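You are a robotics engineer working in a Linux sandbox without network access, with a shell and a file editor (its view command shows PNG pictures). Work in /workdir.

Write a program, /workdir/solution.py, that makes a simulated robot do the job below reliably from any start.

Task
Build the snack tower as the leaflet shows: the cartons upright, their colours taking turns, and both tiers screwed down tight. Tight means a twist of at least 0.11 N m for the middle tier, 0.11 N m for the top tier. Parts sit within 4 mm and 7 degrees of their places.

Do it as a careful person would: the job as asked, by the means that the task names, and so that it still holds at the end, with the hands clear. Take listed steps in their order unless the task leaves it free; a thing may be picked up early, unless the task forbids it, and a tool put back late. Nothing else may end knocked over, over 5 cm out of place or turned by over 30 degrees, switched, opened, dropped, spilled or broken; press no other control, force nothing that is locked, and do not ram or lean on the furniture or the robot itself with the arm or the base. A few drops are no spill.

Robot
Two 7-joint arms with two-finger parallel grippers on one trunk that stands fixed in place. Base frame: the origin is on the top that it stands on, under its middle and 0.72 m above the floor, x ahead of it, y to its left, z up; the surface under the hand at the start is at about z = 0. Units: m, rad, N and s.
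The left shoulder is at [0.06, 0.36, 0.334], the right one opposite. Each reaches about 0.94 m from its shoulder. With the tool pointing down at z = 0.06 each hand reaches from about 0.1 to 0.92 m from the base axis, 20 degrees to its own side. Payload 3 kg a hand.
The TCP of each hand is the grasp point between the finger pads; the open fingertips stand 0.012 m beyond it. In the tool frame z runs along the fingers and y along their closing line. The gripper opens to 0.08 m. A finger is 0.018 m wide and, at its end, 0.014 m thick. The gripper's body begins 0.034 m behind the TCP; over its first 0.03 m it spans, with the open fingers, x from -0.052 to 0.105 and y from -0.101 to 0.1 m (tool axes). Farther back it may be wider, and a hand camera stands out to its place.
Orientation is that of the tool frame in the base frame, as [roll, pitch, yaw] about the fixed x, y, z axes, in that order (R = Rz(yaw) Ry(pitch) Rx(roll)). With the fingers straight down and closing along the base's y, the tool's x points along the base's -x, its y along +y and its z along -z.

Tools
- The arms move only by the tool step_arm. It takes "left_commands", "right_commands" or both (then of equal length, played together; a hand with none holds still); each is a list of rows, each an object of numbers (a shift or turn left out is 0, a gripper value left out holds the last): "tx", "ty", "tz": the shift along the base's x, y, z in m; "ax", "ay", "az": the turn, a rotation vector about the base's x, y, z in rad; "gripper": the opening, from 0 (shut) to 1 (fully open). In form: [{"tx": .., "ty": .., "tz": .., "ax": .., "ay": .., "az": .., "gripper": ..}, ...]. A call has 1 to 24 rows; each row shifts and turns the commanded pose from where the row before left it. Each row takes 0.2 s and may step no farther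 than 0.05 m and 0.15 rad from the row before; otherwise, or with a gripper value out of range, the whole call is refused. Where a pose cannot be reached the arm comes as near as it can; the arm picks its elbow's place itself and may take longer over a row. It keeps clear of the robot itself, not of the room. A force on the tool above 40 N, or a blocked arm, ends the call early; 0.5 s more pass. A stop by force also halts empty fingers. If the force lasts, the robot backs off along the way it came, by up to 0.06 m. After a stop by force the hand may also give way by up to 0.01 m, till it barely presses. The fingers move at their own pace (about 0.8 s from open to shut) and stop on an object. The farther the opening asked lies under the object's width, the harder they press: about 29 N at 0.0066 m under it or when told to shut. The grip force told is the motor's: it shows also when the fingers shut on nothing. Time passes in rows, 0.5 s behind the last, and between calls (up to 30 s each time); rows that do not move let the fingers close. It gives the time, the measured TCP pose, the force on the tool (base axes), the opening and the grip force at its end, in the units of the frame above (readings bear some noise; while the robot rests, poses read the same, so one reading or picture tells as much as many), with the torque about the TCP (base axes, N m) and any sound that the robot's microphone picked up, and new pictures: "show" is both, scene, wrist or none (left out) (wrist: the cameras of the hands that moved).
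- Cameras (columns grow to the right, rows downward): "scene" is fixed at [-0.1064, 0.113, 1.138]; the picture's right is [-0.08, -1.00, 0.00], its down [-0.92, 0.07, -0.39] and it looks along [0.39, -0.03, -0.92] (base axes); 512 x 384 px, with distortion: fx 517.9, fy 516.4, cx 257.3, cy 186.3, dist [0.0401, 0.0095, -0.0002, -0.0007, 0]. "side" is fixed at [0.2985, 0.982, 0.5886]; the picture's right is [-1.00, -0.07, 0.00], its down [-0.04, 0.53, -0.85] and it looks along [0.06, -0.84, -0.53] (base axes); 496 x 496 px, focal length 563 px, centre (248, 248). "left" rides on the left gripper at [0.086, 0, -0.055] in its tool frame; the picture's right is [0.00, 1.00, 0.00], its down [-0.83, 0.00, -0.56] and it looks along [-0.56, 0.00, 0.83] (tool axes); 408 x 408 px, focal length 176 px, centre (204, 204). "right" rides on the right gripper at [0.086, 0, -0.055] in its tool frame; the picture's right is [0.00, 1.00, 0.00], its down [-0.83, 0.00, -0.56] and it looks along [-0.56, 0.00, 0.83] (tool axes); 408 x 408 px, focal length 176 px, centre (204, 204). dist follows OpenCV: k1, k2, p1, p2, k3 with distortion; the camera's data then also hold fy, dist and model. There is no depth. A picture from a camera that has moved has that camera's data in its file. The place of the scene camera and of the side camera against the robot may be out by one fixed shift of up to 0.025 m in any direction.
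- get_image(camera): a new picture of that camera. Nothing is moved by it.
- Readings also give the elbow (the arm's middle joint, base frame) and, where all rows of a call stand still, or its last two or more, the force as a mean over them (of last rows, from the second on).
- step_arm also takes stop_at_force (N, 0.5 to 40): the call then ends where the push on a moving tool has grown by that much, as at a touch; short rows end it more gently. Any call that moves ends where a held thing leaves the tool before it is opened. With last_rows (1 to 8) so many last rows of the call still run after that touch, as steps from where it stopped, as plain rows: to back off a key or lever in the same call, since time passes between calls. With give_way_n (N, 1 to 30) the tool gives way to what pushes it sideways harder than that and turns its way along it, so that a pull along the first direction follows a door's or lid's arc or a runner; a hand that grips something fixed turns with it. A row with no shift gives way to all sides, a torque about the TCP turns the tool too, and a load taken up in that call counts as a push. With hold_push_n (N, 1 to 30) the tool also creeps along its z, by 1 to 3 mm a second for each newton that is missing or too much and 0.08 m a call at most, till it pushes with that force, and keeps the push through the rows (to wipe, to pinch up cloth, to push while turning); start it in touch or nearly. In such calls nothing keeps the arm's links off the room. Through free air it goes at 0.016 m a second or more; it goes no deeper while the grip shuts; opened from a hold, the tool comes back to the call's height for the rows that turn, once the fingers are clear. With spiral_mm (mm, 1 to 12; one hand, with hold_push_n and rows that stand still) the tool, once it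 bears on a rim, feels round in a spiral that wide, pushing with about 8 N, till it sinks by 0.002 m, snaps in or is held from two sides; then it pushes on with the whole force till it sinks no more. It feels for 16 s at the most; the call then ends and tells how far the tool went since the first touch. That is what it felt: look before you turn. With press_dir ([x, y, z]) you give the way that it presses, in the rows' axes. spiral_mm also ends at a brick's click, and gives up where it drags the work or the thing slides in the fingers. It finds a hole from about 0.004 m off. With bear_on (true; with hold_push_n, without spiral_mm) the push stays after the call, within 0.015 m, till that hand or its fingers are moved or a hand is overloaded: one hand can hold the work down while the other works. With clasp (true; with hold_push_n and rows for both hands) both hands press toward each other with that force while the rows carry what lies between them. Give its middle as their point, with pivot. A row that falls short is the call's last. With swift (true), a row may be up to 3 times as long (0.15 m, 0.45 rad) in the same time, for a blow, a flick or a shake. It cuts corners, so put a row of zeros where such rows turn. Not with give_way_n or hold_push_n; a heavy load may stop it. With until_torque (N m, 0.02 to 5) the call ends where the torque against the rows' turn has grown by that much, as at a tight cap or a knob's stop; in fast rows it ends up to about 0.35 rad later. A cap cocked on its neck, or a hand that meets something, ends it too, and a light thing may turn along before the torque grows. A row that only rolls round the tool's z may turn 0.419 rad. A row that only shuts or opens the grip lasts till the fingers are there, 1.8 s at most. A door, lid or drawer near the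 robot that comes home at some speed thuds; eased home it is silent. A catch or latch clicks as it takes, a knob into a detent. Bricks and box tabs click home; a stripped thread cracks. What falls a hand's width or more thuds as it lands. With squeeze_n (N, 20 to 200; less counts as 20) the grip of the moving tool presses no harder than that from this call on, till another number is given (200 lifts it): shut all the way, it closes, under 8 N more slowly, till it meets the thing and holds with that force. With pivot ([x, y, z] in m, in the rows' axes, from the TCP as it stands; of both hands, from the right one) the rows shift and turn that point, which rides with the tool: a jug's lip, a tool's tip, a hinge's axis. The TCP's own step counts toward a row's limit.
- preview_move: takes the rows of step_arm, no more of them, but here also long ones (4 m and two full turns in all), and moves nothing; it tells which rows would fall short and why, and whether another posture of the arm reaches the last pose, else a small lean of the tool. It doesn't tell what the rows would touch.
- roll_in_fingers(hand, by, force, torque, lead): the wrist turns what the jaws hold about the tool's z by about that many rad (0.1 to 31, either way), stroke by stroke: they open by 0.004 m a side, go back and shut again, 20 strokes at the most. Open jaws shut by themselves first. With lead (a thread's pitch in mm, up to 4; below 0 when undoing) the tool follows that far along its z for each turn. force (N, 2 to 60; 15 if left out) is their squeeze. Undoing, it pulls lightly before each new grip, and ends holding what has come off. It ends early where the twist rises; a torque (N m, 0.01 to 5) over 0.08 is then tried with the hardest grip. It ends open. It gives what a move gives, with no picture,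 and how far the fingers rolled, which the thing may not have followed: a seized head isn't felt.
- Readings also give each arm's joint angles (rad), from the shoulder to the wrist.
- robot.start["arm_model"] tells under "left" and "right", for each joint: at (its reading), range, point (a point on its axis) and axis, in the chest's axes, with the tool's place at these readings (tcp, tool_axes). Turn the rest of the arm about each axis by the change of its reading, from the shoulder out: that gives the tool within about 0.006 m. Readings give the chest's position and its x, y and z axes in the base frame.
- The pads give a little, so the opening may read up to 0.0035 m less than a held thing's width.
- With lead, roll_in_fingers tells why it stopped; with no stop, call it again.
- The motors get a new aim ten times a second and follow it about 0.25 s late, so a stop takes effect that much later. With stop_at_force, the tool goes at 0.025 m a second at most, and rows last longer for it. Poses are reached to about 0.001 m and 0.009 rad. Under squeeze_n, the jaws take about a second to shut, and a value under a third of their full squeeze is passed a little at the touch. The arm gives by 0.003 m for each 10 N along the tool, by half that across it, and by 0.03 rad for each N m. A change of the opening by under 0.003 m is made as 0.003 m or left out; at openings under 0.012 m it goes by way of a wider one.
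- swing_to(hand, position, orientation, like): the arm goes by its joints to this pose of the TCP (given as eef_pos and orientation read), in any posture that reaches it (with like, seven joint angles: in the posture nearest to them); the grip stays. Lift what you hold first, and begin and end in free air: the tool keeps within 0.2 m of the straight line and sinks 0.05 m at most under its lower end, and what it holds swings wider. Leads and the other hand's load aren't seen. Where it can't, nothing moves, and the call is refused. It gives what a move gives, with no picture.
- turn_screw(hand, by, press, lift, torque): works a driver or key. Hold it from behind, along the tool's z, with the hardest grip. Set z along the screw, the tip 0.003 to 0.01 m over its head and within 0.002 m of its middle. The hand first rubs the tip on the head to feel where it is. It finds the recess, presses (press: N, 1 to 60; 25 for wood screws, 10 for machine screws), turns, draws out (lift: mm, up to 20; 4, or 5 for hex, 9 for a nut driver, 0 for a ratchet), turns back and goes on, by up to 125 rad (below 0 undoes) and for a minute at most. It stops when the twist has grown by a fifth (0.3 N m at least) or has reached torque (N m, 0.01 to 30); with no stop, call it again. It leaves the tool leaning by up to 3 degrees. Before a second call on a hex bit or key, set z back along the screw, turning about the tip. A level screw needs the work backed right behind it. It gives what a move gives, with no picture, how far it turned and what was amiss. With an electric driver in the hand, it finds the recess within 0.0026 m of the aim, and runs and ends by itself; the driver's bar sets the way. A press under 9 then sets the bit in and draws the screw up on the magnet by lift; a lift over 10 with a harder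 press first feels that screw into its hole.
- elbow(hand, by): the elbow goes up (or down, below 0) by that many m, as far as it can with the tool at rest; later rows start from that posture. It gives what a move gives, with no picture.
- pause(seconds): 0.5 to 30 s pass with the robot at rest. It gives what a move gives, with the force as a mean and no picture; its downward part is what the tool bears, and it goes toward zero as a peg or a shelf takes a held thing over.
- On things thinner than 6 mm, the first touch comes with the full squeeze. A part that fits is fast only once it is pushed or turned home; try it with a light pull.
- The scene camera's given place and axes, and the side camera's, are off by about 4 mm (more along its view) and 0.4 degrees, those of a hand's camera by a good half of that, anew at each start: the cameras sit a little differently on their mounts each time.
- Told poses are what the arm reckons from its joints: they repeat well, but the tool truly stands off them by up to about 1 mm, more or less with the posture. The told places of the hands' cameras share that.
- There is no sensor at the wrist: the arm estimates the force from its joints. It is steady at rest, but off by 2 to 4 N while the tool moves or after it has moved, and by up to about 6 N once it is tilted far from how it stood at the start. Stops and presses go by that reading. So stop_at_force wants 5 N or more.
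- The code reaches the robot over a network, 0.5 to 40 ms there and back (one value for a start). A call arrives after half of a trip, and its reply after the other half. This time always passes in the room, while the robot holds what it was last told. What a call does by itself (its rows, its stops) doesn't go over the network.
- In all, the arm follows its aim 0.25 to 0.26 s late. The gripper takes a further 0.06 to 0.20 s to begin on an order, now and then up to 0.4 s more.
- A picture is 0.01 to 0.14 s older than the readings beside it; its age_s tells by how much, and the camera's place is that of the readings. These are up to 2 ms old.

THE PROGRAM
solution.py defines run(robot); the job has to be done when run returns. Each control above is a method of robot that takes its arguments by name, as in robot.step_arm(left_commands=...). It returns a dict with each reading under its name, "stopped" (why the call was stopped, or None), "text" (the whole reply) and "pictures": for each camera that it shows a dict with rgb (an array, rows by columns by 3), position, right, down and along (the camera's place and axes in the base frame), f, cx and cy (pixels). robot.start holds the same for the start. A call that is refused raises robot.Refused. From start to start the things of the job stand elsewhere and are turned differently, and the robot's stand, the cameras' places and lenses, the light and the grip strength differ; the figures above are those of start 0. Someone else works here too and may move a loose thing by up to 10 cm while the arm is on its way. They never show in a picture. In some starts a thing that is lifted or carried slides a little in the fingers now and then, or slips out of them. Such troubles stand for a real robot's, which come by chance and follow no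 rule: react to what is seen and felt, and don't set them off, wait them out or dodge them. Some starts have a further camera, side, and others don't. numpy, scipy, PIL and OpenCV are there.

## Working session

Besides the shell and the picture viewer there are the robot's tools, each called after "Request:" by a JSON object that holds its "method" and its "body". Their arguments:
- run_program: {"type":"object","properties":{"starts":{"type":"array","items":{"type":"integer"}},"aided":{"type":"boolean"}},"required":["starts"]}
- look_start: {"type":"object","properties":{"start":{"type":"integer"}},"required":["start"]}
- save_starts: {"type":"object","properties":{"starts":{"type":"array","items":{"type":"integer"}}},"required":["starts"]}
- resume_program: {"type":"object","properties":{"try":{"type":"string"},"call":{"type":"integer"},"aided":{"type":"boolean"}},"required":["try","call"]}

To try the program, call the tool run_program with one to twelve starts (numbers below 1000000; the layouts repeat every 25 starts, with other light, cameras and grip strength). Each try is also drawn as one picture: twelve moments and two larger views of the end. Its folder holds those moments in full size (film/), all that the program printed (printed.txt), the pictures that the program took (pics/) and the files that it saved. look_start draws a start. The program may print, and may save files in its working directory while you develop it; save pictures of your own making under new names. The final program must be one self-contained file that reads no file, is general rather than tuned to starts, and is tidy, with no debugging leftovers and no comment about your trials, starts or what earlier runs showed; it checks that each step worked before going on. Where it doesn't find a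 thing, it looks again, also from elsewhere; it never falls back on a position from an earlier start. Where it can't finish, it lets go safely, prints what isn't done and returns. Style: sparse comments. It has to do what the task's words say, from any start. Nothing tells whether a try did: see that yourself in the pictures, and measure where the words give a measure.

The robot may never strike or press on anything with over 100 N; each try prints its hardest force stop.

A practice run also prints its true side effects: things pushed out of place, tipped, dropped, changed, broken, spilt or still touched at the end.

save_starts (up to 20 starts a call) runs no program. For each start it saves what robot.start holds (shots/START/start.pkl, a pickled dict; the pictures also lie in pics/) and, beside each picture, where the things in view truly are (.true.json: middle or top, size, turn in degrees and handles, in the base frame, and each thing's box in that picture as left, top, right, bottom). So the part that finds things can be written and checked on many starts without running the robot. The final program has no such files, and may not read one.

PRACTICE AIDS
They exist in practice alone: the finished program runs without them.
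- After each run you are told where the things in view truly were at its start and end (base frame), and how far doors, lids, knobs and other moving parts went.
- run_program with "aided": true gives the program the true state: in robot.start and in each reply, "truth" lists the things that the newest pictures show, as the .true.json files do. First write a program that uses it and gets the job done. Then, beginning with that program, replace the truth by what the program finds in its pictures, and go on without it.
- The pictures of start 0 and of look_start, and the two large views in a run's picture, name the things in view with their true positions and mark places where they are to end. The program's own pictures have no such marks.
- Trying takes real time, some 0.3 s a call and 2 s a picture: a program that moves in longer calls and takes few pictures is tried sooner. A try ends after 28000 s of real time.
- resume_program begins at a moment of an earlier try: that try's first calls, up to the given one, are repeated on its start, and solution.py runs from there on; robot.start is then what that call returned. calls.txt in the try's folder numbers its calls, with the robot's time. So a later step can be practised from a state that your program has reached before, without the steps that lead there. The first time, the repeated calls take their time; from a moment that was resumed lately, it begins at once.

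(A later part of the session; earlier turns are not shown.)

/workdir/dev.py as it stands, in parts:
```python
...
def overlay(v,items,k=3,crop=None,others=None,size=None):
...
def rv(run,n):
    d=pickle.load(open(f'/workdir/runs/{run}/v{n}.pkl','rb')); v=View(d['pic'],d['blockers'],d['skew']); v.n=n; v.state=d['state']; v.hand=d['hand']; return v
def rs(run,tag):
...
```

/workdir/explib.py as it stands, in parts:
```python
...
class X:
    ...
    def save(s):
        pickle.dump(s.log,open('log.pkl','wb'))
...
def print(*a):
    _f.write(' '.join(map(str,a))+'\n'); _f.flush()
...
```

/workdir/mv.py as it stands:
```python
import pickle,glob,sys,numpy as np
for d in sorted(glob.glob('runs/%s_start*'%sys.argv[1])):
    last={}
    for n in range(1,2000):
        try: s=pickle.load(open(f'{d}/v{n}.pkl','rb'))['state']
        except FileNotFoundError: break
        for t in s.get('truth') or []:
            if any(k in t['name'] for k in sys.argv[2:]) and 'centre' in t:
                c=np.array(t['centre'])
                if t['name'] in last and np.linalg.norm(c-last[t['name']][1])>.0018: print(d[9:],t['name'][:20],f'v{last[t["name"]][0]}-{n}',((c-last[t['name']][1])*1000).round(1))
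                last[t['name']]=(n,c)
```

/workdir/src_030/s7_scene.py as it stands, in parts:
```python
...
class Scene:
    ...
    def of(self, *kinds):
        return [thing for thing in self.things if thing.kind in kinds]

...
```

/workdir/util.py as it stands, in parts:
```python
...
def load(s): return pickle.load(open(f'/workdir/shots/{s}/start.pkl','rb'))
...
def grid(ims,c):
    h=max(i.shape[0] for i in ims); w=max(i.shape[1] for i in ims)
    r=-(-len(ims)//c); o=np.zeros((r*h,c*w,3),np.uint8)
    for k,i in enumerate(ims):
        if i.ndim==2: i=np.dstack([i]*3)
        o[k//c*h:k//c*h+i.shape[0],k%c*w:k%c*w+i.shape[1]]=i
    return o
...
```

```bash
cd /workdir && sed -n 592,628p runs/030_start45/out.txt | cut -c1-200; sed -n 1,95p src/s6_plan.py; sed -n 260,300p src/s6_plan.py
```

```text
MOVE seat lollipop[ 0.215 -0.288  0.011] lean 82 -> [0.304 0.03  0.266] lean 0 right cost 8.7 w21 tilt 0/82 [0.2s] real 1451
   543 848.6 swin l dq 0.01 e(-0.4 0.1 0.2) q[-0.  -0.7  0.   1.8  0.   1.6  0.3] z686.1 w30.7 
   544 850.8 swin r dq 0.03 e(-0.4 0.1 -0.1) q[ 0.7  0.1 -0.1  2.5  1.8  0.7  0.7] z182.4 w79.9 
   545 852.9 swin r dq 0.08 e(0.1 -0.6 -0.1) q[ 1.  -0.1 -0.1  2.9  2.7 -0.4  0.1] z128.6 w79.9 
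   546 856.2 step r n1 g27.4 e(0.2 0.9 -0.2|-0.1 0.0 -0.1) F[0.2, 0.8, -1.1] Tz -0.16 z128.4 w27.2 
  look v153 0.1s lollipop q0.86 d(0.1 -0.4 0.3|-0.3 -0.0 0.2) err(0.3 -0.1 0.4) tilt 82.0/82;
   REFUSED [ 0.51  0.2   0.13  2.89  2.7  -0.06 -0.07] it found no way there; nothing moved
   548 857.4 swin r dq 0.19 e(0.4 0.6 0.3) q[ 0.9  0.  -0.2  2.9  2.7 -0.2 -0. ] z86.0 w27.2 
   REFUSED [ 0.51  0.2   0.13  2.89  2.7  -0.06 -0.07] it found no way there; nothing moved
   549 858.7 step r n4 by(-12.2 0.3 -44.0|4.9 3.6 -0.5) e(1.9 -0.7 9.6|-1.1 -0.8 -0.2) F[-1.2, -0.1, -1.5] Tz 0.06 z51.6 w27.2 
  look v154 0.1s lollipop q0.84 d(-0.2 0.1 -0.3|-0.7 -0.1 0.3) err(0.3 -0.1 0.4) tilt 82.7/82;
   551 862.0 step r n13 by(-2.0 0.8 -30.1|1.1 0.7 0.5) e(1.9 -0.6 29.2|-1.1 -0.7 -0.7) F[-1.4, -1.8, 0.0] Tz 0.0 z50.7 w27.2 
   552 865.1 step r n13 by(-1.9 0.6 -29.2|1.1 0.7 0.7) e(1.9 -0.6 29.2|-1.1 -0.7 -0.7) F[-1.3, -1.7, -0.1] Tz -0.03 z50.7 w27.2 
   553 866.0 step r n2 by(-0.2 0.4 20.0|0.0 0.0 0.0) e(-0.1 0.1 0.2|0.3 0.3 0.5) F[-1.4, 0.2, -0.8] Tz -0.09 z70.9 w27.2 
   554 867.8 swin r dq 0.02 e(0.4 -0.1 0.3) q[ 0.9 -0.1 -0.1  2.9  2.7 -0.4  0.1] z128.7 w27.2 
SETBACK the fingers met something
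   555 871.0 swin r dq 0.01 e(0.2 0.3 0.3) q[ 0.  -0.3 -0.1  2.9  1.   0.6 -1.6] z172.1 w27.2 
   556 873.6 swin r dq 0.01 e(-0.4 -0.2 0.1) q[ 0.2 -0.4  0.   2.9  0.1  0.9 -3. ] z180.5 w27.2 
  look v155 0.1s
MOVE seat lollipop[ 0.215 -0.289  0.011] lean 83 -> [0.304 0.03  0.266] lean 0 right cost 9.8 w21 tilt 0/83 [0.2s] real 1489
   558 876.7 swin r dq 0.01 e(-0.4 -0.4 -0.4) q[ 0.  -0.3 -0.1  2.9  1.   0.6 -1.5] z171.8 w27.2 
   559 879.7 swin r dq 0.07 e(-0.3 0.0 0.1) q[ 0.8 -0.1 -0.   2.9  2.7 -0.4  0.1] z128.7 w27.2 
  look v156 0.1s lollipop q0.86 d(0.1 -0.0 -0.1|0.6 0.1 -0.3) err(0.2 -0.0 0.0) tilt 82.1/82;
   REFUSED [ 0.51  0.2   0.13  2.89  2.7  -0.06 -0.07] it found no way there; nothing moved
   561 881.0 swin r dq 0.11 e(0.2 0.1 -0.2) q[ 0.8  0.  -0.   2.9  2.7 -0.2 -0.1] z85.0 w27.2 
   REFUSED [ 0.51  0.2   0.13  2.89  2.7  -0.06 -0.07] it found no way there; nothing moved
   562 882.4 step r n4 by(-10.6 -0.4 -43.3|4.6 3.0 -0.7) e(2.5 -0.2 8.3|-0.6 -0.6 0.0) F[-0.3, 0.9, 0.9] Tz -0.01 z50.0 w27.2 
  look v157 0.1s lollipop q0.85 d(-0.1 0.0 -0.2|-0.7 -0.1 0.4) err(0.3 -0.1 0.2) tilt 82.8/82;
   564 885.6 step r n13 by(-2.5 -0.1 -28.5|0.6 0.7 0.5) e(1.5 0.5 28.5|-0.6 -0.7 -0.6) F[0.3, -0.2, 1.1] Tz 0.06 z50.0 w27.2 
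   565 888.7 step r n13 by(-1.5 -0.5 -28.5|0.6 0.7 0.6) e(1.5 0.5 28.5|-0.6 -0.7 -0.6) F[0.3, -0.1, 1.1] Tz 0.06 z50.0 w27.2 
   566 889.6 step r n2 by(-0.2 0.2 20.0|0.0 0.0 0.0) e(0.0 -0.0 -0.6|-0.0 -0.1 0.1) F[-2.8, -1.6, -1.1] Tz -0.12 z69.4 w27.2 
   567 891.5 swin r dq 0.12 e(-0.2 -0.3 0.1) q[ 0.8 -0.1  0.   2.9  2.7 -0.4  0. ] z128.7 w27.2 
SETBACK the fingers met something
   568 894.6 swin r dq 0.01 e(-0.2 0.2 -0.0) q[-0.  -0.3 -0.   2.9  1.   0.6 -1.6] z172.0 w27.2 
   569 897.2 swin r dq 0.01 e(-0.2 0.3 -0.2) q[ 0.2 -0.4  0.   2.9  0.1  0.9 -3. ] z180.2 w27.2 
  look v158 0.1s
MOVE seat lollipop[ 0.215 -0.289  0.011] lean 83 -> [0.304 0.03  0.266] lean 0 right cost 11.1 w21 tilt 0/83 [0.3s] real 1520


# ---------------------------------------------------------------- grasps

# The tool's pose in a thing's frame, the width it holds, how much more it needs to get there, and how poor a hold it is.
GRASP = np.dtype([('T', float, (4, 4)), ('width', float), ('spare', float), ('cost', float)])
FROM_PAD = DOWN @ at(z=-0.003)
PICK_PLAY, PUT_PLAY, PUSH_PLAY = (0.003, 0.008), (0.0025, 0.0045), (0.004,)
PAD_POINTS = np.stack(mesh(np.linspace(-0.0075, 0.0075, 6), [0], np.linspace(-0.0045, 0.0105, 6)), 1)


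def grasp_rows(kind, T, width, cost, spare=0.0):
    rows = np.zeros(len(T), GRASP)
    rows['T'], rows['width'], rows['spare'], rows['cost'] = T, width, spare, cost
    rows = rows[rows['cost'] < 4]
    return rows[clearance(moved(hand_solids(width)[6:], rows['T']), SHAPES[kind].solids) > 0.007]


def carton_grasps(kind):
    found = []
    for frame in (np.eye(4), rz(np.pi / 2), rx(np.pi / 2), rx(-np.pi / 2)):
        half = np.abs(CARTONS[kind] @ axes(frame)) / 2
        if half[1] > 0.03:
            continue
        spots = [h - np.array([0.011, 0.006] if h > 0.015 else [0.006, 0.002]) for h in half[::2]]
        x, z, pitch = mesh(*[np.r_[0, s, -s] for s in spots], np.arange(-180, 180, 10) * DEG)
        local = at(x, 0, z) @ ry(pitch) @ FROM_PAD
        bearing = np.clip((half - np.abs(apply(local, PAD_POINTS))).min(2) / 0.003 + 0.5, 0, 1).mean(1)
        T = frame @ local
        found.append(grasp_rows(kind, T, 2 * half[1], 2 * (1 - bearing) + 9 * (bearing < 0.5) + 15 * np.abs(x)))
    return np.concatenate(found)


def post_grasps(kind, width, heights):
    z, pitch = mesh(heights, np.arange(-50, 51, 10) * DEG)
    return grasp_rows(kind, at(z=z) @ ry(pitch) @ FROM_PAD, width, np.abs(pitch) + 50 * (z - heights[0]))


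def hoop_grasps():
    yaw, pitch, flip = mesh(np.arange(-150, 151, 15) * DEG, np.arange(-30, 31, 15) * DEG, [0, np.pi])
    T = rz(yaw) @ at(0, HOOP_RADIUS, 0.014) @ ry(pitch) @ rz(flip) @ FROM_PAD
    return grasp_rows('hoop', T, 0.002, 4 * np.abs(pitch) + 1.5 * np.abs(np.cos(3 * yaw)) + 0.5 * np.abs(np.sin(yaw)))


def dipped(T, tool, hoop, angle):
    """A pose turned about its own origin so that the hoop's side away from the tool goes down."""
    return nudged(T, np.r_[0, 0, 0, angle * unit(cross(hoop[:3, 2], pos(hoop - tool)))])


def lollipop_grasps(T, ground):
    """By the head or by the stick; fingers that come askew open wider and turn it as they shut."""
    def from_above(spot, lowest):
        yaw, pitch, low = mesh(np.arange(0, 360, 6) * DEG, np.arange(-60, 61, 10) * DEG, lowest)
        rise = 0.009 * (np.cos(pitch) + np.abs(np.sin(pitch))) + low
        G = inv(T) @ at(*spot) @ at(z=rise) @ rz(yaw) @ ry(pitch) @ FROM_PAD
        return G, np.arcsin(np.minimum(np.abs(G[:, 2, 1]), 0.99)), rise

    G, skew, rise = from_above(pos(T), np.array([0.003, 0.0055, 0.0092]) - HEAD)
    neck = np.maximum((0.009 * np.sin(skew) + 0.004) / np.cos(skew) - HEAD, 0)
    costs = 3 * np.sin(skew) ** 2 + (rise / 0.0055) ** 2 + 9 * (skew > 0.96) + 9 * (rise > 0.0077)
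    found = [grasp_rows('lollipop', G, 2 * HEAD, costs, 2 * neck)]
    for along, low in ((0.034, -0.0037), (0.046, -0.0025)):
        spot = pos(T @ at(z=-along))
        G, skew, _ = from_above(spot, [max(low, ground(spot) + 0.0018 - spot[2])])
        costs = 30 * along + skew ** 2 + 9 * (skew > 1.1) + 9 * (np.abs(G[:, 2, 2]) > 0.75)
        found.append(grasp_rows('lollipop', G, 0.0036, costs, 0.02 * np.tan(skew)))
    return np.concatenate(found)


def unsure(grasps):
    """Which grasps of a lollipop leave it open where the stick points."""
    return (grasps['spare'] > 0.001) | (grasps['width'] < HEAD)


def roller_poses(T, face):
    """Shut fingertips on a lollipop's head: their end or its edge lies in a plane, trailing along that one's x."""
    yaw, tilt = mesh(np.arange(4) * np.pi / 2, np.arange(-45, 46, 15) * DEG)
    across = np.where(np.cos(2 * yaw) > 0, 0.012, 0.009)
    tips = at(*pos(T)) @ face @ at(z=HEAD + 0.0015) @ rx(tilt) @ at(across - 0.019, across * np.sign(tilt))
    return grasp_rows('lollipop', inv(T) @ tips @ rz(yaw) @ DOWN @ at(z=-0.012), 0, 100 * across + np.abs(tilt), -2 * PUSH_PLAY[0])


def pusher_poses(thing, way, ground):
    """Shut fingers behind a thing, in the form of grasps."""
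    leans = np.array([0, 20, -20, 40, -40]) * DEG
    yaw, pitch, roll, high, behind = mesh(np.arange(4) * np.pi / 2, leans, leans, [0.004, 0.0115], [0.014, 0.02, 0.028])
    T = at(*pos(thing.T)) @ way @ at(-extent(thing.solids[:1], way[None, None, :3, 0])[0, 0] - behind)
    T = T @ rz(yaw) @ ry(pitch) @ rx(roll) @ DOWN @ at(z=-0.008)
    corners = np.stack(mesh([-0.009, 0.009], [-0.0145, 0.0145], [0.012]), 1)
    T = raised(T, ground + high - apply(T, corners)[..., 2].min(1))
    touching = clearance(moved(hand_solids(0)[:6], T), thing.solids) < 0.003
    cost = 30 * behind + 60 * high + 0.5 * (np.abs(pitch) + np.abs(roll)) + 9 * touching
    return grasp_rows(thing.kind, inv(thing.T) @ T, 0, cost, -2 * PUSH_PLAY[0])


        p = self.cost[h, :, g].argmin()
        if not self.play[p, g]:
            near = np.union1d(np.argsort((self.best + elsewhere).min(0))[:300], [g])
            total = np.where(self.play[:, near] > 0, np.inf, (self.cost[:, :, near] + elsewhere[:, None, near]).min(0))
            total[p, near == g] = -1
            order = np.argsort(total, axis=None)[:min(300, np.isfinite(total).sum())]
            self.fit_hand(order // len(near), near[order % len(near)])
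            return None
        if (h, p, g) not in self.visits:
            self.fit_arm(h, p, g)
        return self.visits[h, p, g] if np.isfinite(self.cost[h, p, g]) else None

    def ban(self, T):
        self.cost[:, (np.abs(self.poses[:, :3, 2:] - T[:3, 2:]) < 0.001).all((1, 2))] = np.inf
        self.best = self.cost.min(1)


class InHand:
    """Stands in for the station of a thing that is held already, and for the visit there."""
    cost = 0.0

    def __init__(self, hand, grasps):
        self.grasps, self.best = grasps, np.where(np.array(HANDS)[:, None] == hand, np.zeros(len(grasps)), np.inf)

    def settled(self, *_):
        return self


Move = namedtuple('Move', 'thing start end cost purpose stroke', defaults=['aside', None])


def best_move(thing, source, target, most=np.inf):
    """The cheapest pair of visits that takes a thing from one station to another."""
    move = None
    for count in range(1000):
        total = source.best + target.best + source.grasps['cost']
        h, g = np.unravel_index(total.argmin(), total.shape)
        if not total[h, g] < (move.cost - 0.01 * count if move else most):
            break
        start = source.settled(h, g, target.best + source.grasps['cost'])
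        end = start and target.settled(h, g, source.best + source.grasps['cost'])
```

```bash
cd /workdir && grep -E 'hoop q' runs/030_start*/out.txt | sed 's/runs.030_start//; s/.out.txt: *//' | cut -c1-150; grep -B3 'did not go in' runs/030_start*/out.txt | sed 's/runs.030_start//; s/.out.txt[:-] */ /' | grep -E 'look|STOP' | cut -c1-190
```

```text
35look v81 0.1s hoop q0.79 d(0.5 -0.6 -0.5|-0.0 -0.0 -156.0) err(0.5 0.1 -0.2) tilt 0.0/0;
35look v82 0.1s hoop q0.81 d(-0.1 0.0 0.0|0.0 0.0 0.0) err(0.3 0.1 -0.2) tilt 0.0/0;
35look v83 0.1s hoop q0.80 d(-0.0 0.0 -0.0|0.0 0.0 0.0) err(0.3 0.1 -0.2) tilt 0.0/0;
38look v83 0.1s hoop q0.78 d(0.6 0.1 -0.0|0.0 0.0 -0.0) err(0.9 0.4 0.6) tilt 0.0/0;
38look v84 0.1s hoop q0.78 d(-0.4 -0.0 -0.0|0.0 0.0 -2.0) err(0.5 0.6 0.5) tilt 0.0/0;
42look v70 0.1s hoop q0.76 d(-0.3 -0.1 0.1|-0.2 0.3 2.0) err(-0.6 -0.0 0.6) tilt 4.2/4;
42look v71 0.1s hoop q0.77 d(0.0 0.1 -0.1|-0.0 -0.0 -2.0) err(-0.7 0.3 0.5) tilt 4.2/4;
43look v95 0.1s hoop q0.83 d(-0.2 -0.5 -0.2|-0.2 0.2 0.0) err(-0.3 -0.4 -0.6) tilt 4.4/5;
43look v96 0.1s hoop q0.82 d(-0.0 -0.1 0.0|0.1 -0.1 -0.0) err(-0.4 -0.5 -0.6) tilt 4.4/5;
44look v55 0.1s hoop q0.83 d(-0.3 -0.1 0.1|0.0 0.0 2.0) err(-0.6 0.0 0.1) tilt 0.0/0;
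44look v56 0.1s hoop q0.83 d(0.0 0.0 0.0|0.0 0.0 -4.0) err(-1.0 -0.3 0.1) tilt 0.0/0;
45look v79 0.1s hoop q0.81 d(0.2 0.5 -0.4|0.0 0.0 2.0) err(-0.3 0.4 0.0) tilt 0.0/0;
45look v80 0.1s hoop q0.80 d(0.0 -0.1 0.0|0.0 0.0 0.0) err(-0.3 0.3 0.0) tilt 0.0/0;
48look v69 0.1s hoop q0.69 d(-0.1 -0.2 -0.3|0.5 0.1 -0.0) err(1.0 -0.1 1.1) tilt 5.2/5;
48look v70 0.1s hoop q0.70 d(0.0 0.4 -1.1|-0.4 -0.5 -0.0) err(0.9 0.4 0.1) tilt 4.6/5;
53look v65 0.1s hoop q0.81 d(-0.3 0.3 0.6|0.2 0.3 2.0) err(0.2 0.1 -0.1) tilt 5.5/5;
53look v66 0.1s hoop q0.82 d(0.0 0.2 0.0|-0.4 0.2 -2.0) err(0.1 0.2 -0.0) tilt 5.3/5;
54look v96 0.1s hoop q0.79 d(0.1 -0.0 -0.1|0.0 0.0 -0.0) err(-0.9 0.4 0.5) tilt 0.0/0;
54look v97 0.1s hoop q0.77 d(-0.1 -0.2 -0.3|0.0 0.0 0.0) err(-1.0 0.3 0.3) tilt 0.0/0;
56look v79 0.1s hoop q0.68 d(0.5 -0.6 -2.0|-4.5 8.0 -155.7) err(-0.2 -0.4 -2.2) tilt 3.3/4;
56look v80 0.1s hoop q0.62 d(-0.4 0.1 -0.8|-0.4 -0.9 -0.0) err(-0.8 -0.2 -3.0) tilt 2.4/4;
56look v81 0.1s hoop q0.65 d(-0.3 0.1 0.1|-0.0 -0.4 0.0) err(-1.2 -0.1 -3.0) tilt 2.3/4;
59look v115 0.1s hoop q0.82 d(-0.1 0.4 0.3|0.0 0.0 38.0) err(0.7 -0.5 -0.0) tilt 0.0/0;
59look v116 0.1s hoop q0.82 d(0.1 -0.1 -0.3|0.0 0.0 -4.0) err(0.7 -1.0 -0.3) tilt 0.0/0;
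59look v117 0.1s hoop q0.78 d(-0.1 -0.0 -0.4|0.0 0.0 2.0) err(0.7 -0.9 -0.7) tilt 0.0/0;
71look v88 0.1s hoop q0.82 d(-0.1 -0.1 -0.0|0.0 0.0 0.0) err(-0.4 -0.5 0.1) tilt 0.0/0;
71look v89 0.1s hoop q0.81 d(-0.1 -0.0 0.1|0.0 0.0 0.0) err(-0.5 -0.5 0.2) tilt 0.0/0;
35 565 923.9 step r n7 by(0.4 0.5 -12.7|0.2 -0.1 -0.1) e(0.2 0.0 4.9|0.3 0.0 -0.3) F[-0.4, 0.7, -1.7] Tz -0.01 z215.1 w40.8 STOP  row 7 (right hand): the force on the tool changed by as muc
35 look v174 0.1s hold q0.63 (1.0 -0.0 0.4|-0.2 -0.8 0.0) ;
42 700 1109.9 step r n8 by(0.5 -0.3 -16.0|-0.1 0.3 0.5) e(0.5 0.4 12.6|0.1 0.1 -0.0) F[-0.1, 3.0, -3.6] Tz 0.25 z279.8 w19.6 STOP  row 6 (right hand): the force on the tool changed by as muc
43 478 791.3 step r n7 by(-0.3 -0.2 -12.8|0.0 -0.2 0.1) e(-0.9 -0.1 5.9|0.0 -0.3 0.4) F[1.0, 1.6, -0.6] Tz 0.08 z214.7 w40.8 STOP  row 6 (right hand): the force on the tool changed by as muc
43 look v145 1.4s hold q0.31 (1.2 0.0 -0.3|-0.3 -0.1 -0.0) ;
44 247 382.3 step r n9 by(-0.1 -0.2 -17.4|0.1 -0.2 0.1) e(-0.0 0.0 11.6|-0.2 -0.3 -0.2) F[-2.7, 1.7, -1.4] Tz 0.03 z176.8 w37.4 STOP  row 7 (right hand): the force on the tool changed by as 
44 look v76 0.6s hold q0.41 (-0.4 -0.1 0.3|-0.4 0.7 0.4) err(-0.7 -1.1 -0.7) tilt 0.2/0;
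45 37 59.5 step r n9 by(0.5 -0.3 -16.9|0.1 0.3 0.0) e(0.2 -1.1 10.8|-0.1 0.1 0.3) F[-0.7, -1.7, -1.0] Tz -0.18 z77.3 w47.0 STOP  row 6 (right hand): the force on the tool changed by as muc
45 look v18 0.8s hold q0.68 (-1.5 0.0 0.6|0.2 -0.1 0.3) err(-0.9 2.5 -0.5) tilt 0.3/0;
45 45 71.2 step r n9 by(0.1 -0.4 -17.0|-0.0 -0.1 0.2) e(-0.5 0.4 9.0|0.2 0.1 -0.2) F[-0.6, 0.4, -2.0] Tz -0.22 z75.4 w47.0 STOP  row 8 (right hand): the force on the tool changed by as muc
45 look v21 0.8s hold q0.64 (-2.7 0.0 -0.5|0.1 0.4 0.2) err(-0.9 2.6 1.3) tilt 0.6/0;
48 432 673.7 step r n7 by(-0.0 -0.3 -13.1|-0.1 0.3 -0.0) e(-0.3 0.1 5.0|-0.0 0.1 0.0) F[-0.9, 2.2, 2.0] Tz 0.22 z211.5 w40.7 STOP  row 7 (right hand): the force on the tool changed by as muc
48 look v132 1.0s hold q0.49 (2.5 -0.6 -2.4|-1.4 -5.7 2.2) ;
54 155 229.2 step l n8 by(-0.5 0.4 -16.8|-0.4 0.1 -0.1) e(-0.4 -0.3 10.5|-0.1 -0.1 0.0) F[1.0, -1.3, 3.4] Tz -0.14 z110.4 w47.0 STOP  row 6 (left hand): the force on the tool changed by as m
54 look v54 0.1s hold q0.73 (-0.6 -0.1 -0.1|0.4 1.6 0.5) err(-2.9 0.0 0.4) tilt 0.4/4;
54 453 684.5 step r n9 by(-1.9 0.7 -17.8|0.3 0.1 -0.4) e(1.9 -1.0 18.0|-0.2 -0.5 -0.1) F[-0.9, -0.7, 7.6] Tz 0.09 z70.1 w16.6 STOP  row 4 (right hand): the force on the tool changed by as mu
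54 look v131 0.6s hold q0.37 (-2.1 0.1 23.4|0.6 1.9 0.9) err(-1.1 -0.6 4.0) tilt 88.2/35;
54 461 696.0 step r n7 by(-1.4 1.0 -12.0|0.0 -0.5 -0.0) e(-0.6 0.9 8.4|0.2 0.1 0.0) F[1.6, 0.5, 1.1] Tz 0.06 z59.8 w16.6 STOP  row 5 (right hand): the force on the tool changed by as muc
54 look v134 0.6s hold q0.40 (-4.3 0.1 6.9|0.0 -46.7 -0.1) err(-1.7 2.5 -1.9) tilt 41.1/40;
59 295 470.8 step l n8 by(0.2 -0.7 -16.3|-0.1 -0.2 0.4) e(0.2 -1.7 6.4|-0.0 0.2 0.2) F[-2.7, -2.9, -3.9] Tz -0.03 z73.6 w47.1 STOP  row 8 (left hand): the force on the tool changed by as muc
59 look v101 0.8s hold q0.81 (-4.9 -0.1 -0.5|-0.2 -2.7 0.4) err(2.2 0.6 4.2) tilt 1.8/4;
59 312 501.9 step l n8 by(0.3 0.0 -16.5|0.1 0.2 -0.1) e(1.2 0.7 8.2|-0.1 -0.0 0.3) F[-2.3, -2.2, -1.6] Tz 0.17 z75.6 w47.1 STOP  row 7 (left hand): the force on the tool changed by as much
59 look v107 0.1s hold q0.83 (-1.5 -0.1 3.1|-0.2 -3.1 0.1) err(1.7 1.5 -0.0) tilt 0.4/2;
59 320 511.1 step l n9 by(-0.0 -0.3 -17.5|-0.2 0.1 -0.2) e(-0.6 -0.6 11.6|0.1 0.0 0.2) F[-2.5, 0.4, -2.1] Tz -0.06 z78.7 w47.1 STOP  row 7 (left hand): the force on the tool changed by as mu
59 look v110 0.1s hold q0.86 (-1.7 -0.1 2.8|-0.1 -3.0 -0.0) err(2.0 1.6 0.3) tilt 0.1/2;
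71 448 718.9 step r n7 by(0.7 0.3 -12.4|0.2 0.2 -0.2) e(0.3 -0.2 6.0|0.0 0.3 0.1) F[-0.9, -2.1, -1.8] Tz 0.19 z216.4 w41.0 STOP  row 7 (right hand): the force on the tool changed by as muc
71 look v137 0.1s hold q0.62 (0.4 -0.2 1.0|0.1 -1.5 0.0) ;
```

```bash
cd /workdir && python mv.py 030 lollipop 2>&1 | head -0; awk '/look v165 /,/look v172 /' runs/030_start53/out.txt | tail -32 | cut -c1-200; echo; awk '/look v148 /,/look v153 /' runs/030_start71/out.txt | cut -c1-200; python - <<'E'
import pickle,numpy as np
for r,ns in (('53',range(160,172)),('71',range(140,154))):
  for n in ns:
    s=pickle.load(open(f'/workdir/runs/030_start{r}/v{n}.pkl','rb'))['state']
    print(r,n,[(np.array(t['centre'])*1000).round().astype(int).tolist() for t in s['truth'] if 'lolli' in t['name']])
E
```

```text
   519 917.2 step r n1 g0.0 e(0.3 -0.4 -0.1|0.0 0.0 0.0) F[-0.6, -0.8, -2.3] Tz -0.01 z207.8 w40.8 
   520 921.0 step r n12 by(0.0 0.0 0.0|0.0 0.0 -269.4) e(0.3 0.0 -1.3|-0.3 -0.2 -0.4) F[-1.1, -0.4, 4.0] Tz -0.04 z206.5 w40.8 
   521 922.1 step r n1 g54.0 e(-0.2 0.0 -1.4|0.0 0.0 0.0) F[-2.3, 0.1, 1.4] Tz -0.04 z205.1 w53.8 
   522 925.2 step r n13 by(0.0 0.0 0.0|0.0 0.0 270.0) e(-0.2 0.4 -0.1|0.1 -0.1 0.6) F[-1.3, -0.9, -0.9] Tz -0.1 z205.0 w53.8 
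   523 926.0 step r n1 by(0.0 -0.5 1.5|0.0 -0.1 -0.6) e(-0.1 -0.4 0.5|-0.0 0.1 -0.4) F[-0.4, -1.1, -0.3] Tz -0.1 z207.0 w53.8 
   524 927.3 step r n1 g0.0 e(-0.3 0.3 0.0|0.0 -0.0 0.1) F[-0.5, -1.4, -0.8] Tz 0.0 z207.0 w40.9 
   525 931.1 step r n12 by(0.0 0.0 0.0|0.0 0.0 -269.2) e(1.2 0.0 -1.0|-0.1 -0.1 -0.5) F[1.7, -1.6, 3.8] Tz -0.28 z206.0 w40.9 
   526 932.4 step r n1 g54.0 e(0.0 0.0 -0.1|0.0 0.0 0.0) F[0.1, -1.2, -0.5] Tz -0.26 z205.9 w53.9 
   527 935.5 step r n13 by(0.0 0.0 0.0|0.0 0.0 270.0) e(-0.9 0.1 -2.0|0.1 -0.3 0.8) F[-0.4, 0.4, -0.4] Tz -0.15 z203.9 w53.9 
   528 936.3 step r n1 by(0.1 -0.0 2.1|0.0 0.1 -0.8) e(-0.1 0.3 -0.1|-0.0 0.1 -0.4) F[0.0, -1.0, -1.6] Tz 0.09 z205.9 w53.9 
   529 937.6 step r n1 g0.0 e(0.1 -0.1 0.3|0.0 0.0 0.0) F[0.0, -0.1, -0.4] Tz 0.1 z206.2 w40.8 
   530 939.0 step r n4 by(0.0 0.0 0.0|0.0 0.0 -73.1) e(-0.1 0.5 -0.3|-0.1 0.0 -0.1) F[-1.4, 2.8, 3.5] Tz 0.09 z205.9 w40.8 
   531 943.9 step r n22 by(0.0 0.0 0.0|0.0 0.0 -137.5) e(0.4 -0.7 -1.2|0.2 -0.4 12.3) F[-2.1, 1.6, -3.0] Tz -0.28 z204.7 w39.8 STOP  row 21 (right hand): the torque grew by the amount asked; t
   532 944.8 step r n12 by(0.0 0.0 0.0|0.0 0.0 -72.4) e(0.6 0.3 -0.5|-0.1 -0.1 69.0) F[0.6, 1.1, -1.1] Tz -0.2 z204.2 w40.6 STOP  row 2 (right hand): the torque grew by the amount asked; th
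   533 945.8 step r n1 g49.0 e(-1.3 -0.1 0.0|0.0 0.0 0.0) F[-0.8, -0.1, -2.1] Tz -0.17 z204.2 w48.6 
   534 946.9 step r n3 by(-0.2 -0.0 25.0|0.0 0.0 0.0) e(0.3 -0.1 0.7|0.0 0.0 0.0) F[-0.9, 1.9, -1.4] Tz -0.11 z229.9 w48.6 
   535 947.9 swin r dq 0.15 e(0.1 0.3 -0.6) q[ 0.5 -0.1  0.4  2.2  0.   1.   0.5] z323.6 w48.6 
MOVE aside lollipop[ 0.326 -0.308  0.018] lean 83 -> [ 0.44  -0.224  0.022] lean 82 right cost 5.6 w4 tilt 10/11 [0.7s] real 1645
   537 950.9 swin r dq 0.03 e(0.1 -0.1 -0.0) q[-0.1 -0.2  0.5  2.9 -0.   0.8 -0.3] z128.1 w48.6 
   538 952.2 step r n1 g29.5 e(-0.2 0.2 -0.3|0.0 0.0 0.0) F[-0.6, -0.3, 0.1] Tz -0.07 z127.8 w29.6 
  look v168 0.1s lollipop q0.75 d(0.2 0.3 1.3|-0.7 -0.0 -0.3) err(0.4 0.7 0.6) tilt 82.5/82;
   540 954.1 swin r dq 0.03 e(-0.1 -0.4 -0.6) q[-0.6  0.2  0.7  2.9 -0.8  0.3  0.2] z39.1 w29.6 
  look v169 0.1s lollipop q0.89 d(-0.3 0.6 -0.3|-0.3 0.0 0.1) err(0.0 1.3 0.2) tilt 82.2/82;
   542 956.3 step r n8 by(-2.1 -0.6 -14.3|-0.2 0.1 0.1) e(0.1 0.7 0.2|-0.4 0.3 -0.1) F[-0.8, -0.2, -1.2] Tz 0.01 z25.0 w29.6 
   543 958.8 step r n1 g0.0 e(0.0 -0.6 0.4|-0.0 -0.1 0.4) F[-0.9, -0.1, 0.6] Tz -0.18 z25.4 w2.9 
   544 959.9 step r n3 by(0.0 0.0 26.0|0.0 0.0 0.0) e(0.1 0.1 -0.2|0.0 0.0 0.0) F[0.9, 0.5, -1.6] Tz -0.13 z51.2 w2.9 
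   545 961.7 swin r dq 0.01 e(-0.0 0.4 -0.0) q[-0.2 -0.3  0.6  2.9  0.1  0.8 -0.4] z139.3 w2.9 
  look v170 0.1s hold q0.89 (0.0 0.0 0.6|-0.0 -0.0 0.0) err(2.9 -3.9 0.4) tilt 76.9/74; DOUBT holder[ 0.3  -0.34  0.01] DOUBT lollipop[ 0.26 -0.38  0.02] DOUBT lollipop[ 0.28 -0.26  0.02]
   547 963.5 swin r dq 0.01 e(0.2 -0.4 -0.0) q[-0.7 -0.5  0.6  2.9  0.5  0.9  0.3] z189.6 w2.9 
  look v171 0.1s hold q0.89 (0.0 0.0 0.6|-0.0 -0.0 0.0) err(-3.9 -1.8 0.8) tilt 83.4/82; DOUBT holder[ 0.3  -0.34  0.01] DOUBT lollipop[ 0.26 -0.38  0.02] DOUBT lollipop[ 0.28 -0.26  0.02]
   549 969.0 swin r dq 0.08 e(0.3 0.1 0.2) q[-0.3 -0.7  0.8  2.9  0.6  1.2 -3.2] z197.7 w2.9 
  look v172 0.1s hold q0.89 (0.0 0.0 0.6|-0.0 -0.0 0.0) err(1.4 4.8 0.7) tilt 100.8/107; DOUBT holder[ 0.3  -0.34  0.01] DOUBT lollipop[ 0.26 -0.38  0.02] DOUBT lollipop[ 0.28 -0.26  0.02]

  look v148 0.1s lollipop q0.70 d(-5.7 2.9 -0.7|4.7 -1.0 -11.6) err(0.1 2.5 2.3) tilt 87.1/82;
SETBACK things are not where they were
MOVE aside lollipop[ 0.298 -0.302  0.019] lean 87 -> [ 0.43  -0.244  0.022] lean 82 left cost 4.6 w4 tilt 20/25 [0.9s] real 1417
   516 836.4 swin r dq 0.02 e(0.2 -0.6 0.1) q[-0.  -0.6  0.   1.8  0.   1.6 -1.8] z686.3 w29.2 
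   517 838.1 swin l dq 0.03 e(-0.7 -1.3 0.2) q[ 0.4 -0.   0.2  1.9  0.   1.  -1.2] z447.0 w20.2 
   518 839.8 swin l dq 0.01 e(-0.2 -1.0 0.1) q[ 0.9  0.6  0.3  2.   0.   0.3 -0.6] z131.3 w20.2 
  look v149 0.1s lollipop q0.69 d(-1.6 -5.0 -0.3|-11.2 0.8 1.7) err(-2.4 -3.3 -3.4) tilt 75.8/82;
SETBACK things are not where they were
MOVE aside lollipop[ 0.297 -0.307  0.018] lean 76 -> [ 0.403 -0.217  0.022] lean 82 left cost 5.5 w4 tilt 10/16 [1.1s] real 1427
   520 842.7 swin l dq 0.02 e(0.1 -0.8 -0.2) q[ 1.1  0.7  0.1  1.5 -0.2  1.  -0.6] z127.8 w20.2 
   521 844.7 step l n1 g17.3 e(0.2 0.8 0.0|0.5 -0.2 0.0) F[-0.4, 1.5, -2.6] Tz 0.04 z127.8 w16.9 
  look v150 0.1s lollipop q0.71 d(-0.1 -0.0 0.2|-0.6 0.0 -0.1) err(-2.4 -3.4 -3.5) tilt 75.2/82;
   523 848.9 step l n18 by(-0.5 0.2 -89.9|-0.2 0.1 -0.1) e(0.4 -0.3 0.4|-0.3 0.0 0.1) F[0.2, 2.2, 0.5] Tz 0.21 z38.3 w16.9 
  look v151 0.1s lollipop q0.69 d(0.1 0.2 0.1|3.3 -0.2 -0.1) err(-2.3 -2.9 -1.8) tilt 78.5/82;
   525 851.2 step l n8 by(0.9 2.9 -15.0|0.2 -0.1 -0.2) e(0.4 -0.1 -0.1|-0.3 0.1 -0.3) F[-0.5, 1.5, -0.8] Tz 0.15 z23.2 w16.9 
   526 852.5 step l n1 g0.0 e(-1.0 0.2 -0.1|0.5 -0.2 0.2) F[-0.1, 2.0, -1.8] Tz 0.05 z23.1 w3.2 
   527 853.6 step l n3 by(0.0 0.0 26.0|0.0 0.0 0.0) e(-0.2 0.1 0.0|0.0 0.0 0.0) F[-1.2, 1.5, -2.1] Tz -0.05 z49.1 w3.2 
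   528 854.6 swin l dq 0.01 e(-0.1 0.3 0.1) q[ 1.1  0.7  0.1  1.6 -0.2  1.  -0.6] z139.1 w3.2 
  look v152 0.1s hold q0.69 (0.2 0.0 -0.2|0.0 0.0 0.0) err(-1.2 -5.1 -3.8) tilt 75.6/82; DOUBT holder[ 0.28 -0.35  0.01] DOUBT lollipop[ 0.31 -0.34  0.02]
   530 856.3 swin l dq 0.01 e(-0.1 -0.2 -0.0) q[ 1.   0.7  0.3  1.5  0.1  0.9 -1.2] z196.6 w3.2 
  look v153 0.1s hold q0.69 (0.2 0.0 -0.2|0.0 0.0 0.0) err(-3.3 -5.4 -1.3) tilt 52.9/57; DOUBT holder[ 0.28 -0.35  0.01] DOUBT lollipop[ 0.31 -0.34  0.02]
53 160 [[327, -281, 15], [268, -357, 15], [263, -276, 13]]
53 161 [[327, -281, 15], [268, -357, 15], [263, -276, 13]]
53 162 [[327, -281, 15], [268, -357, 15], [263, -276, 13]]
53 163 [[327, -281, 15], [268, -357, 15], [263, -276, 13]]
53 164 [[327, -281, 15], [268, -357, 15], [263, -276, 13]]
53 165 [[327, -281, 15], [268, -357, 15], [263, -276, 13]]
53 166 [[327, -281, 15], [268, -357, 15], [263, -276, 13]]
53 167 [[327, -281, 15], [268, -357, 15], [263, -276, 13]]
53 168 [[327, -281, 15], [268, -357, 15], [263, -276, 13]]
53 169 [[327, -281, 15], [268, -357, 15], [263, -276, 13]]
53 170 [[330, -275, 130], [189, -309, 7], [245, -264, 13]]
53 171 [[347, -391, 179], [189, -309, 7], [245, -264, 13]]
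71 140 [[316, -370, 15], [171, -398, 7], [302, -277, 15]]
71 141 [[316, -370, 15], [171, -398, 7], [302, -277, 15]]
71 142 [[316, -370, 15], [171, -398, 7], [302, -277, 15]]
71 143 [[316, -370, 15], [171, -398, 7], [302, -277, 15]]
71 144 [[316, -370, 15], [171, -398, 7], [302, -277, 15]]
71 145 [[316, -370, 15], [171, -398, 7], [302, -277, 15]]
71 146 [[316, -370, 15], [171, -398, 7], [302, -277, 15]]
71 147 [[316, -370, 15], [171, -398, 7], [300, -277, 15]]
71 148 [[316, -370, 15], [171, -398, 7], [300, -277, 15]]
71 149 [[316, -370, 15], [171, -398, 7], [300, -277, 15]]
71 150 [[316, -370, 15], [171, -398, 7], [300, -277, 15]]
71 151 [[316, -370, 15], [171, -398, 7], [300, -277, 15]]
71 152 [[296, -367, 15], [171, -398, 7], [299, -275, 132]]
71 153 [[296, -367, 15], [171, -398, 7], [301, -333, 190]]
```

```bash
cd /workdir && export OMP_NUM_THREADS=1; grep -n -i -B1 -A6 "holder" src/s2_models.py | head -50; python -c "
from dev import *
ims=[]
for r,ns in (('030_start53',[168,169,170]),('030_start71',[150,151,152])):
  for n in ns:
    v=rv(r,n); sc=rs(r,ns[1]); ims.append(overlay(v,[(t.shape,t.T) for t in sc.of('holder','parts board','lollipop')],2,size=500))
save('a',grid(ims,3))"
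```

```text
131-                    (4.2, -13, 0.8, -0.6), (3, -15.5, 1, 0), (3.7, -17.3, 1, 0.3), (4.4, -19, 1, 0.3), (2, -20.5, 0, -1)]) / 1000
132:SHAPES['holder'] = Shape(box(at(z=0.01), (0.0237, 0.14, 0.02), 'plain'),
133-                         drum(0.0026, 0.0186, 0.0187, 'brown', at(y=np.array([-0.057, 0, 0.057]))))
134-SHAPES['hoop'] = hoop_shape()
135-SHAPES['carton board'] = Shape(box(at(z=BOARD / 2), (0.22, 0.29, BOARD), 'wood'), step=0.012)
136-SHAPES['parts board'] = Shape(box(at(z=BOARD / 2), (0.30, 0.33, BOARD), 'wood'), step=0.012)
137-SHAPES['side table'] = Shape(block((-0.2, 0.2), (0, 0.5), (-0.001, 0), 'wood'), step=0.012)
138-SHAPES['side table'].edges = SHAPES['side table'].edges[SHAPES['side table'].edges['p'][:, 1] < 0.001]
```

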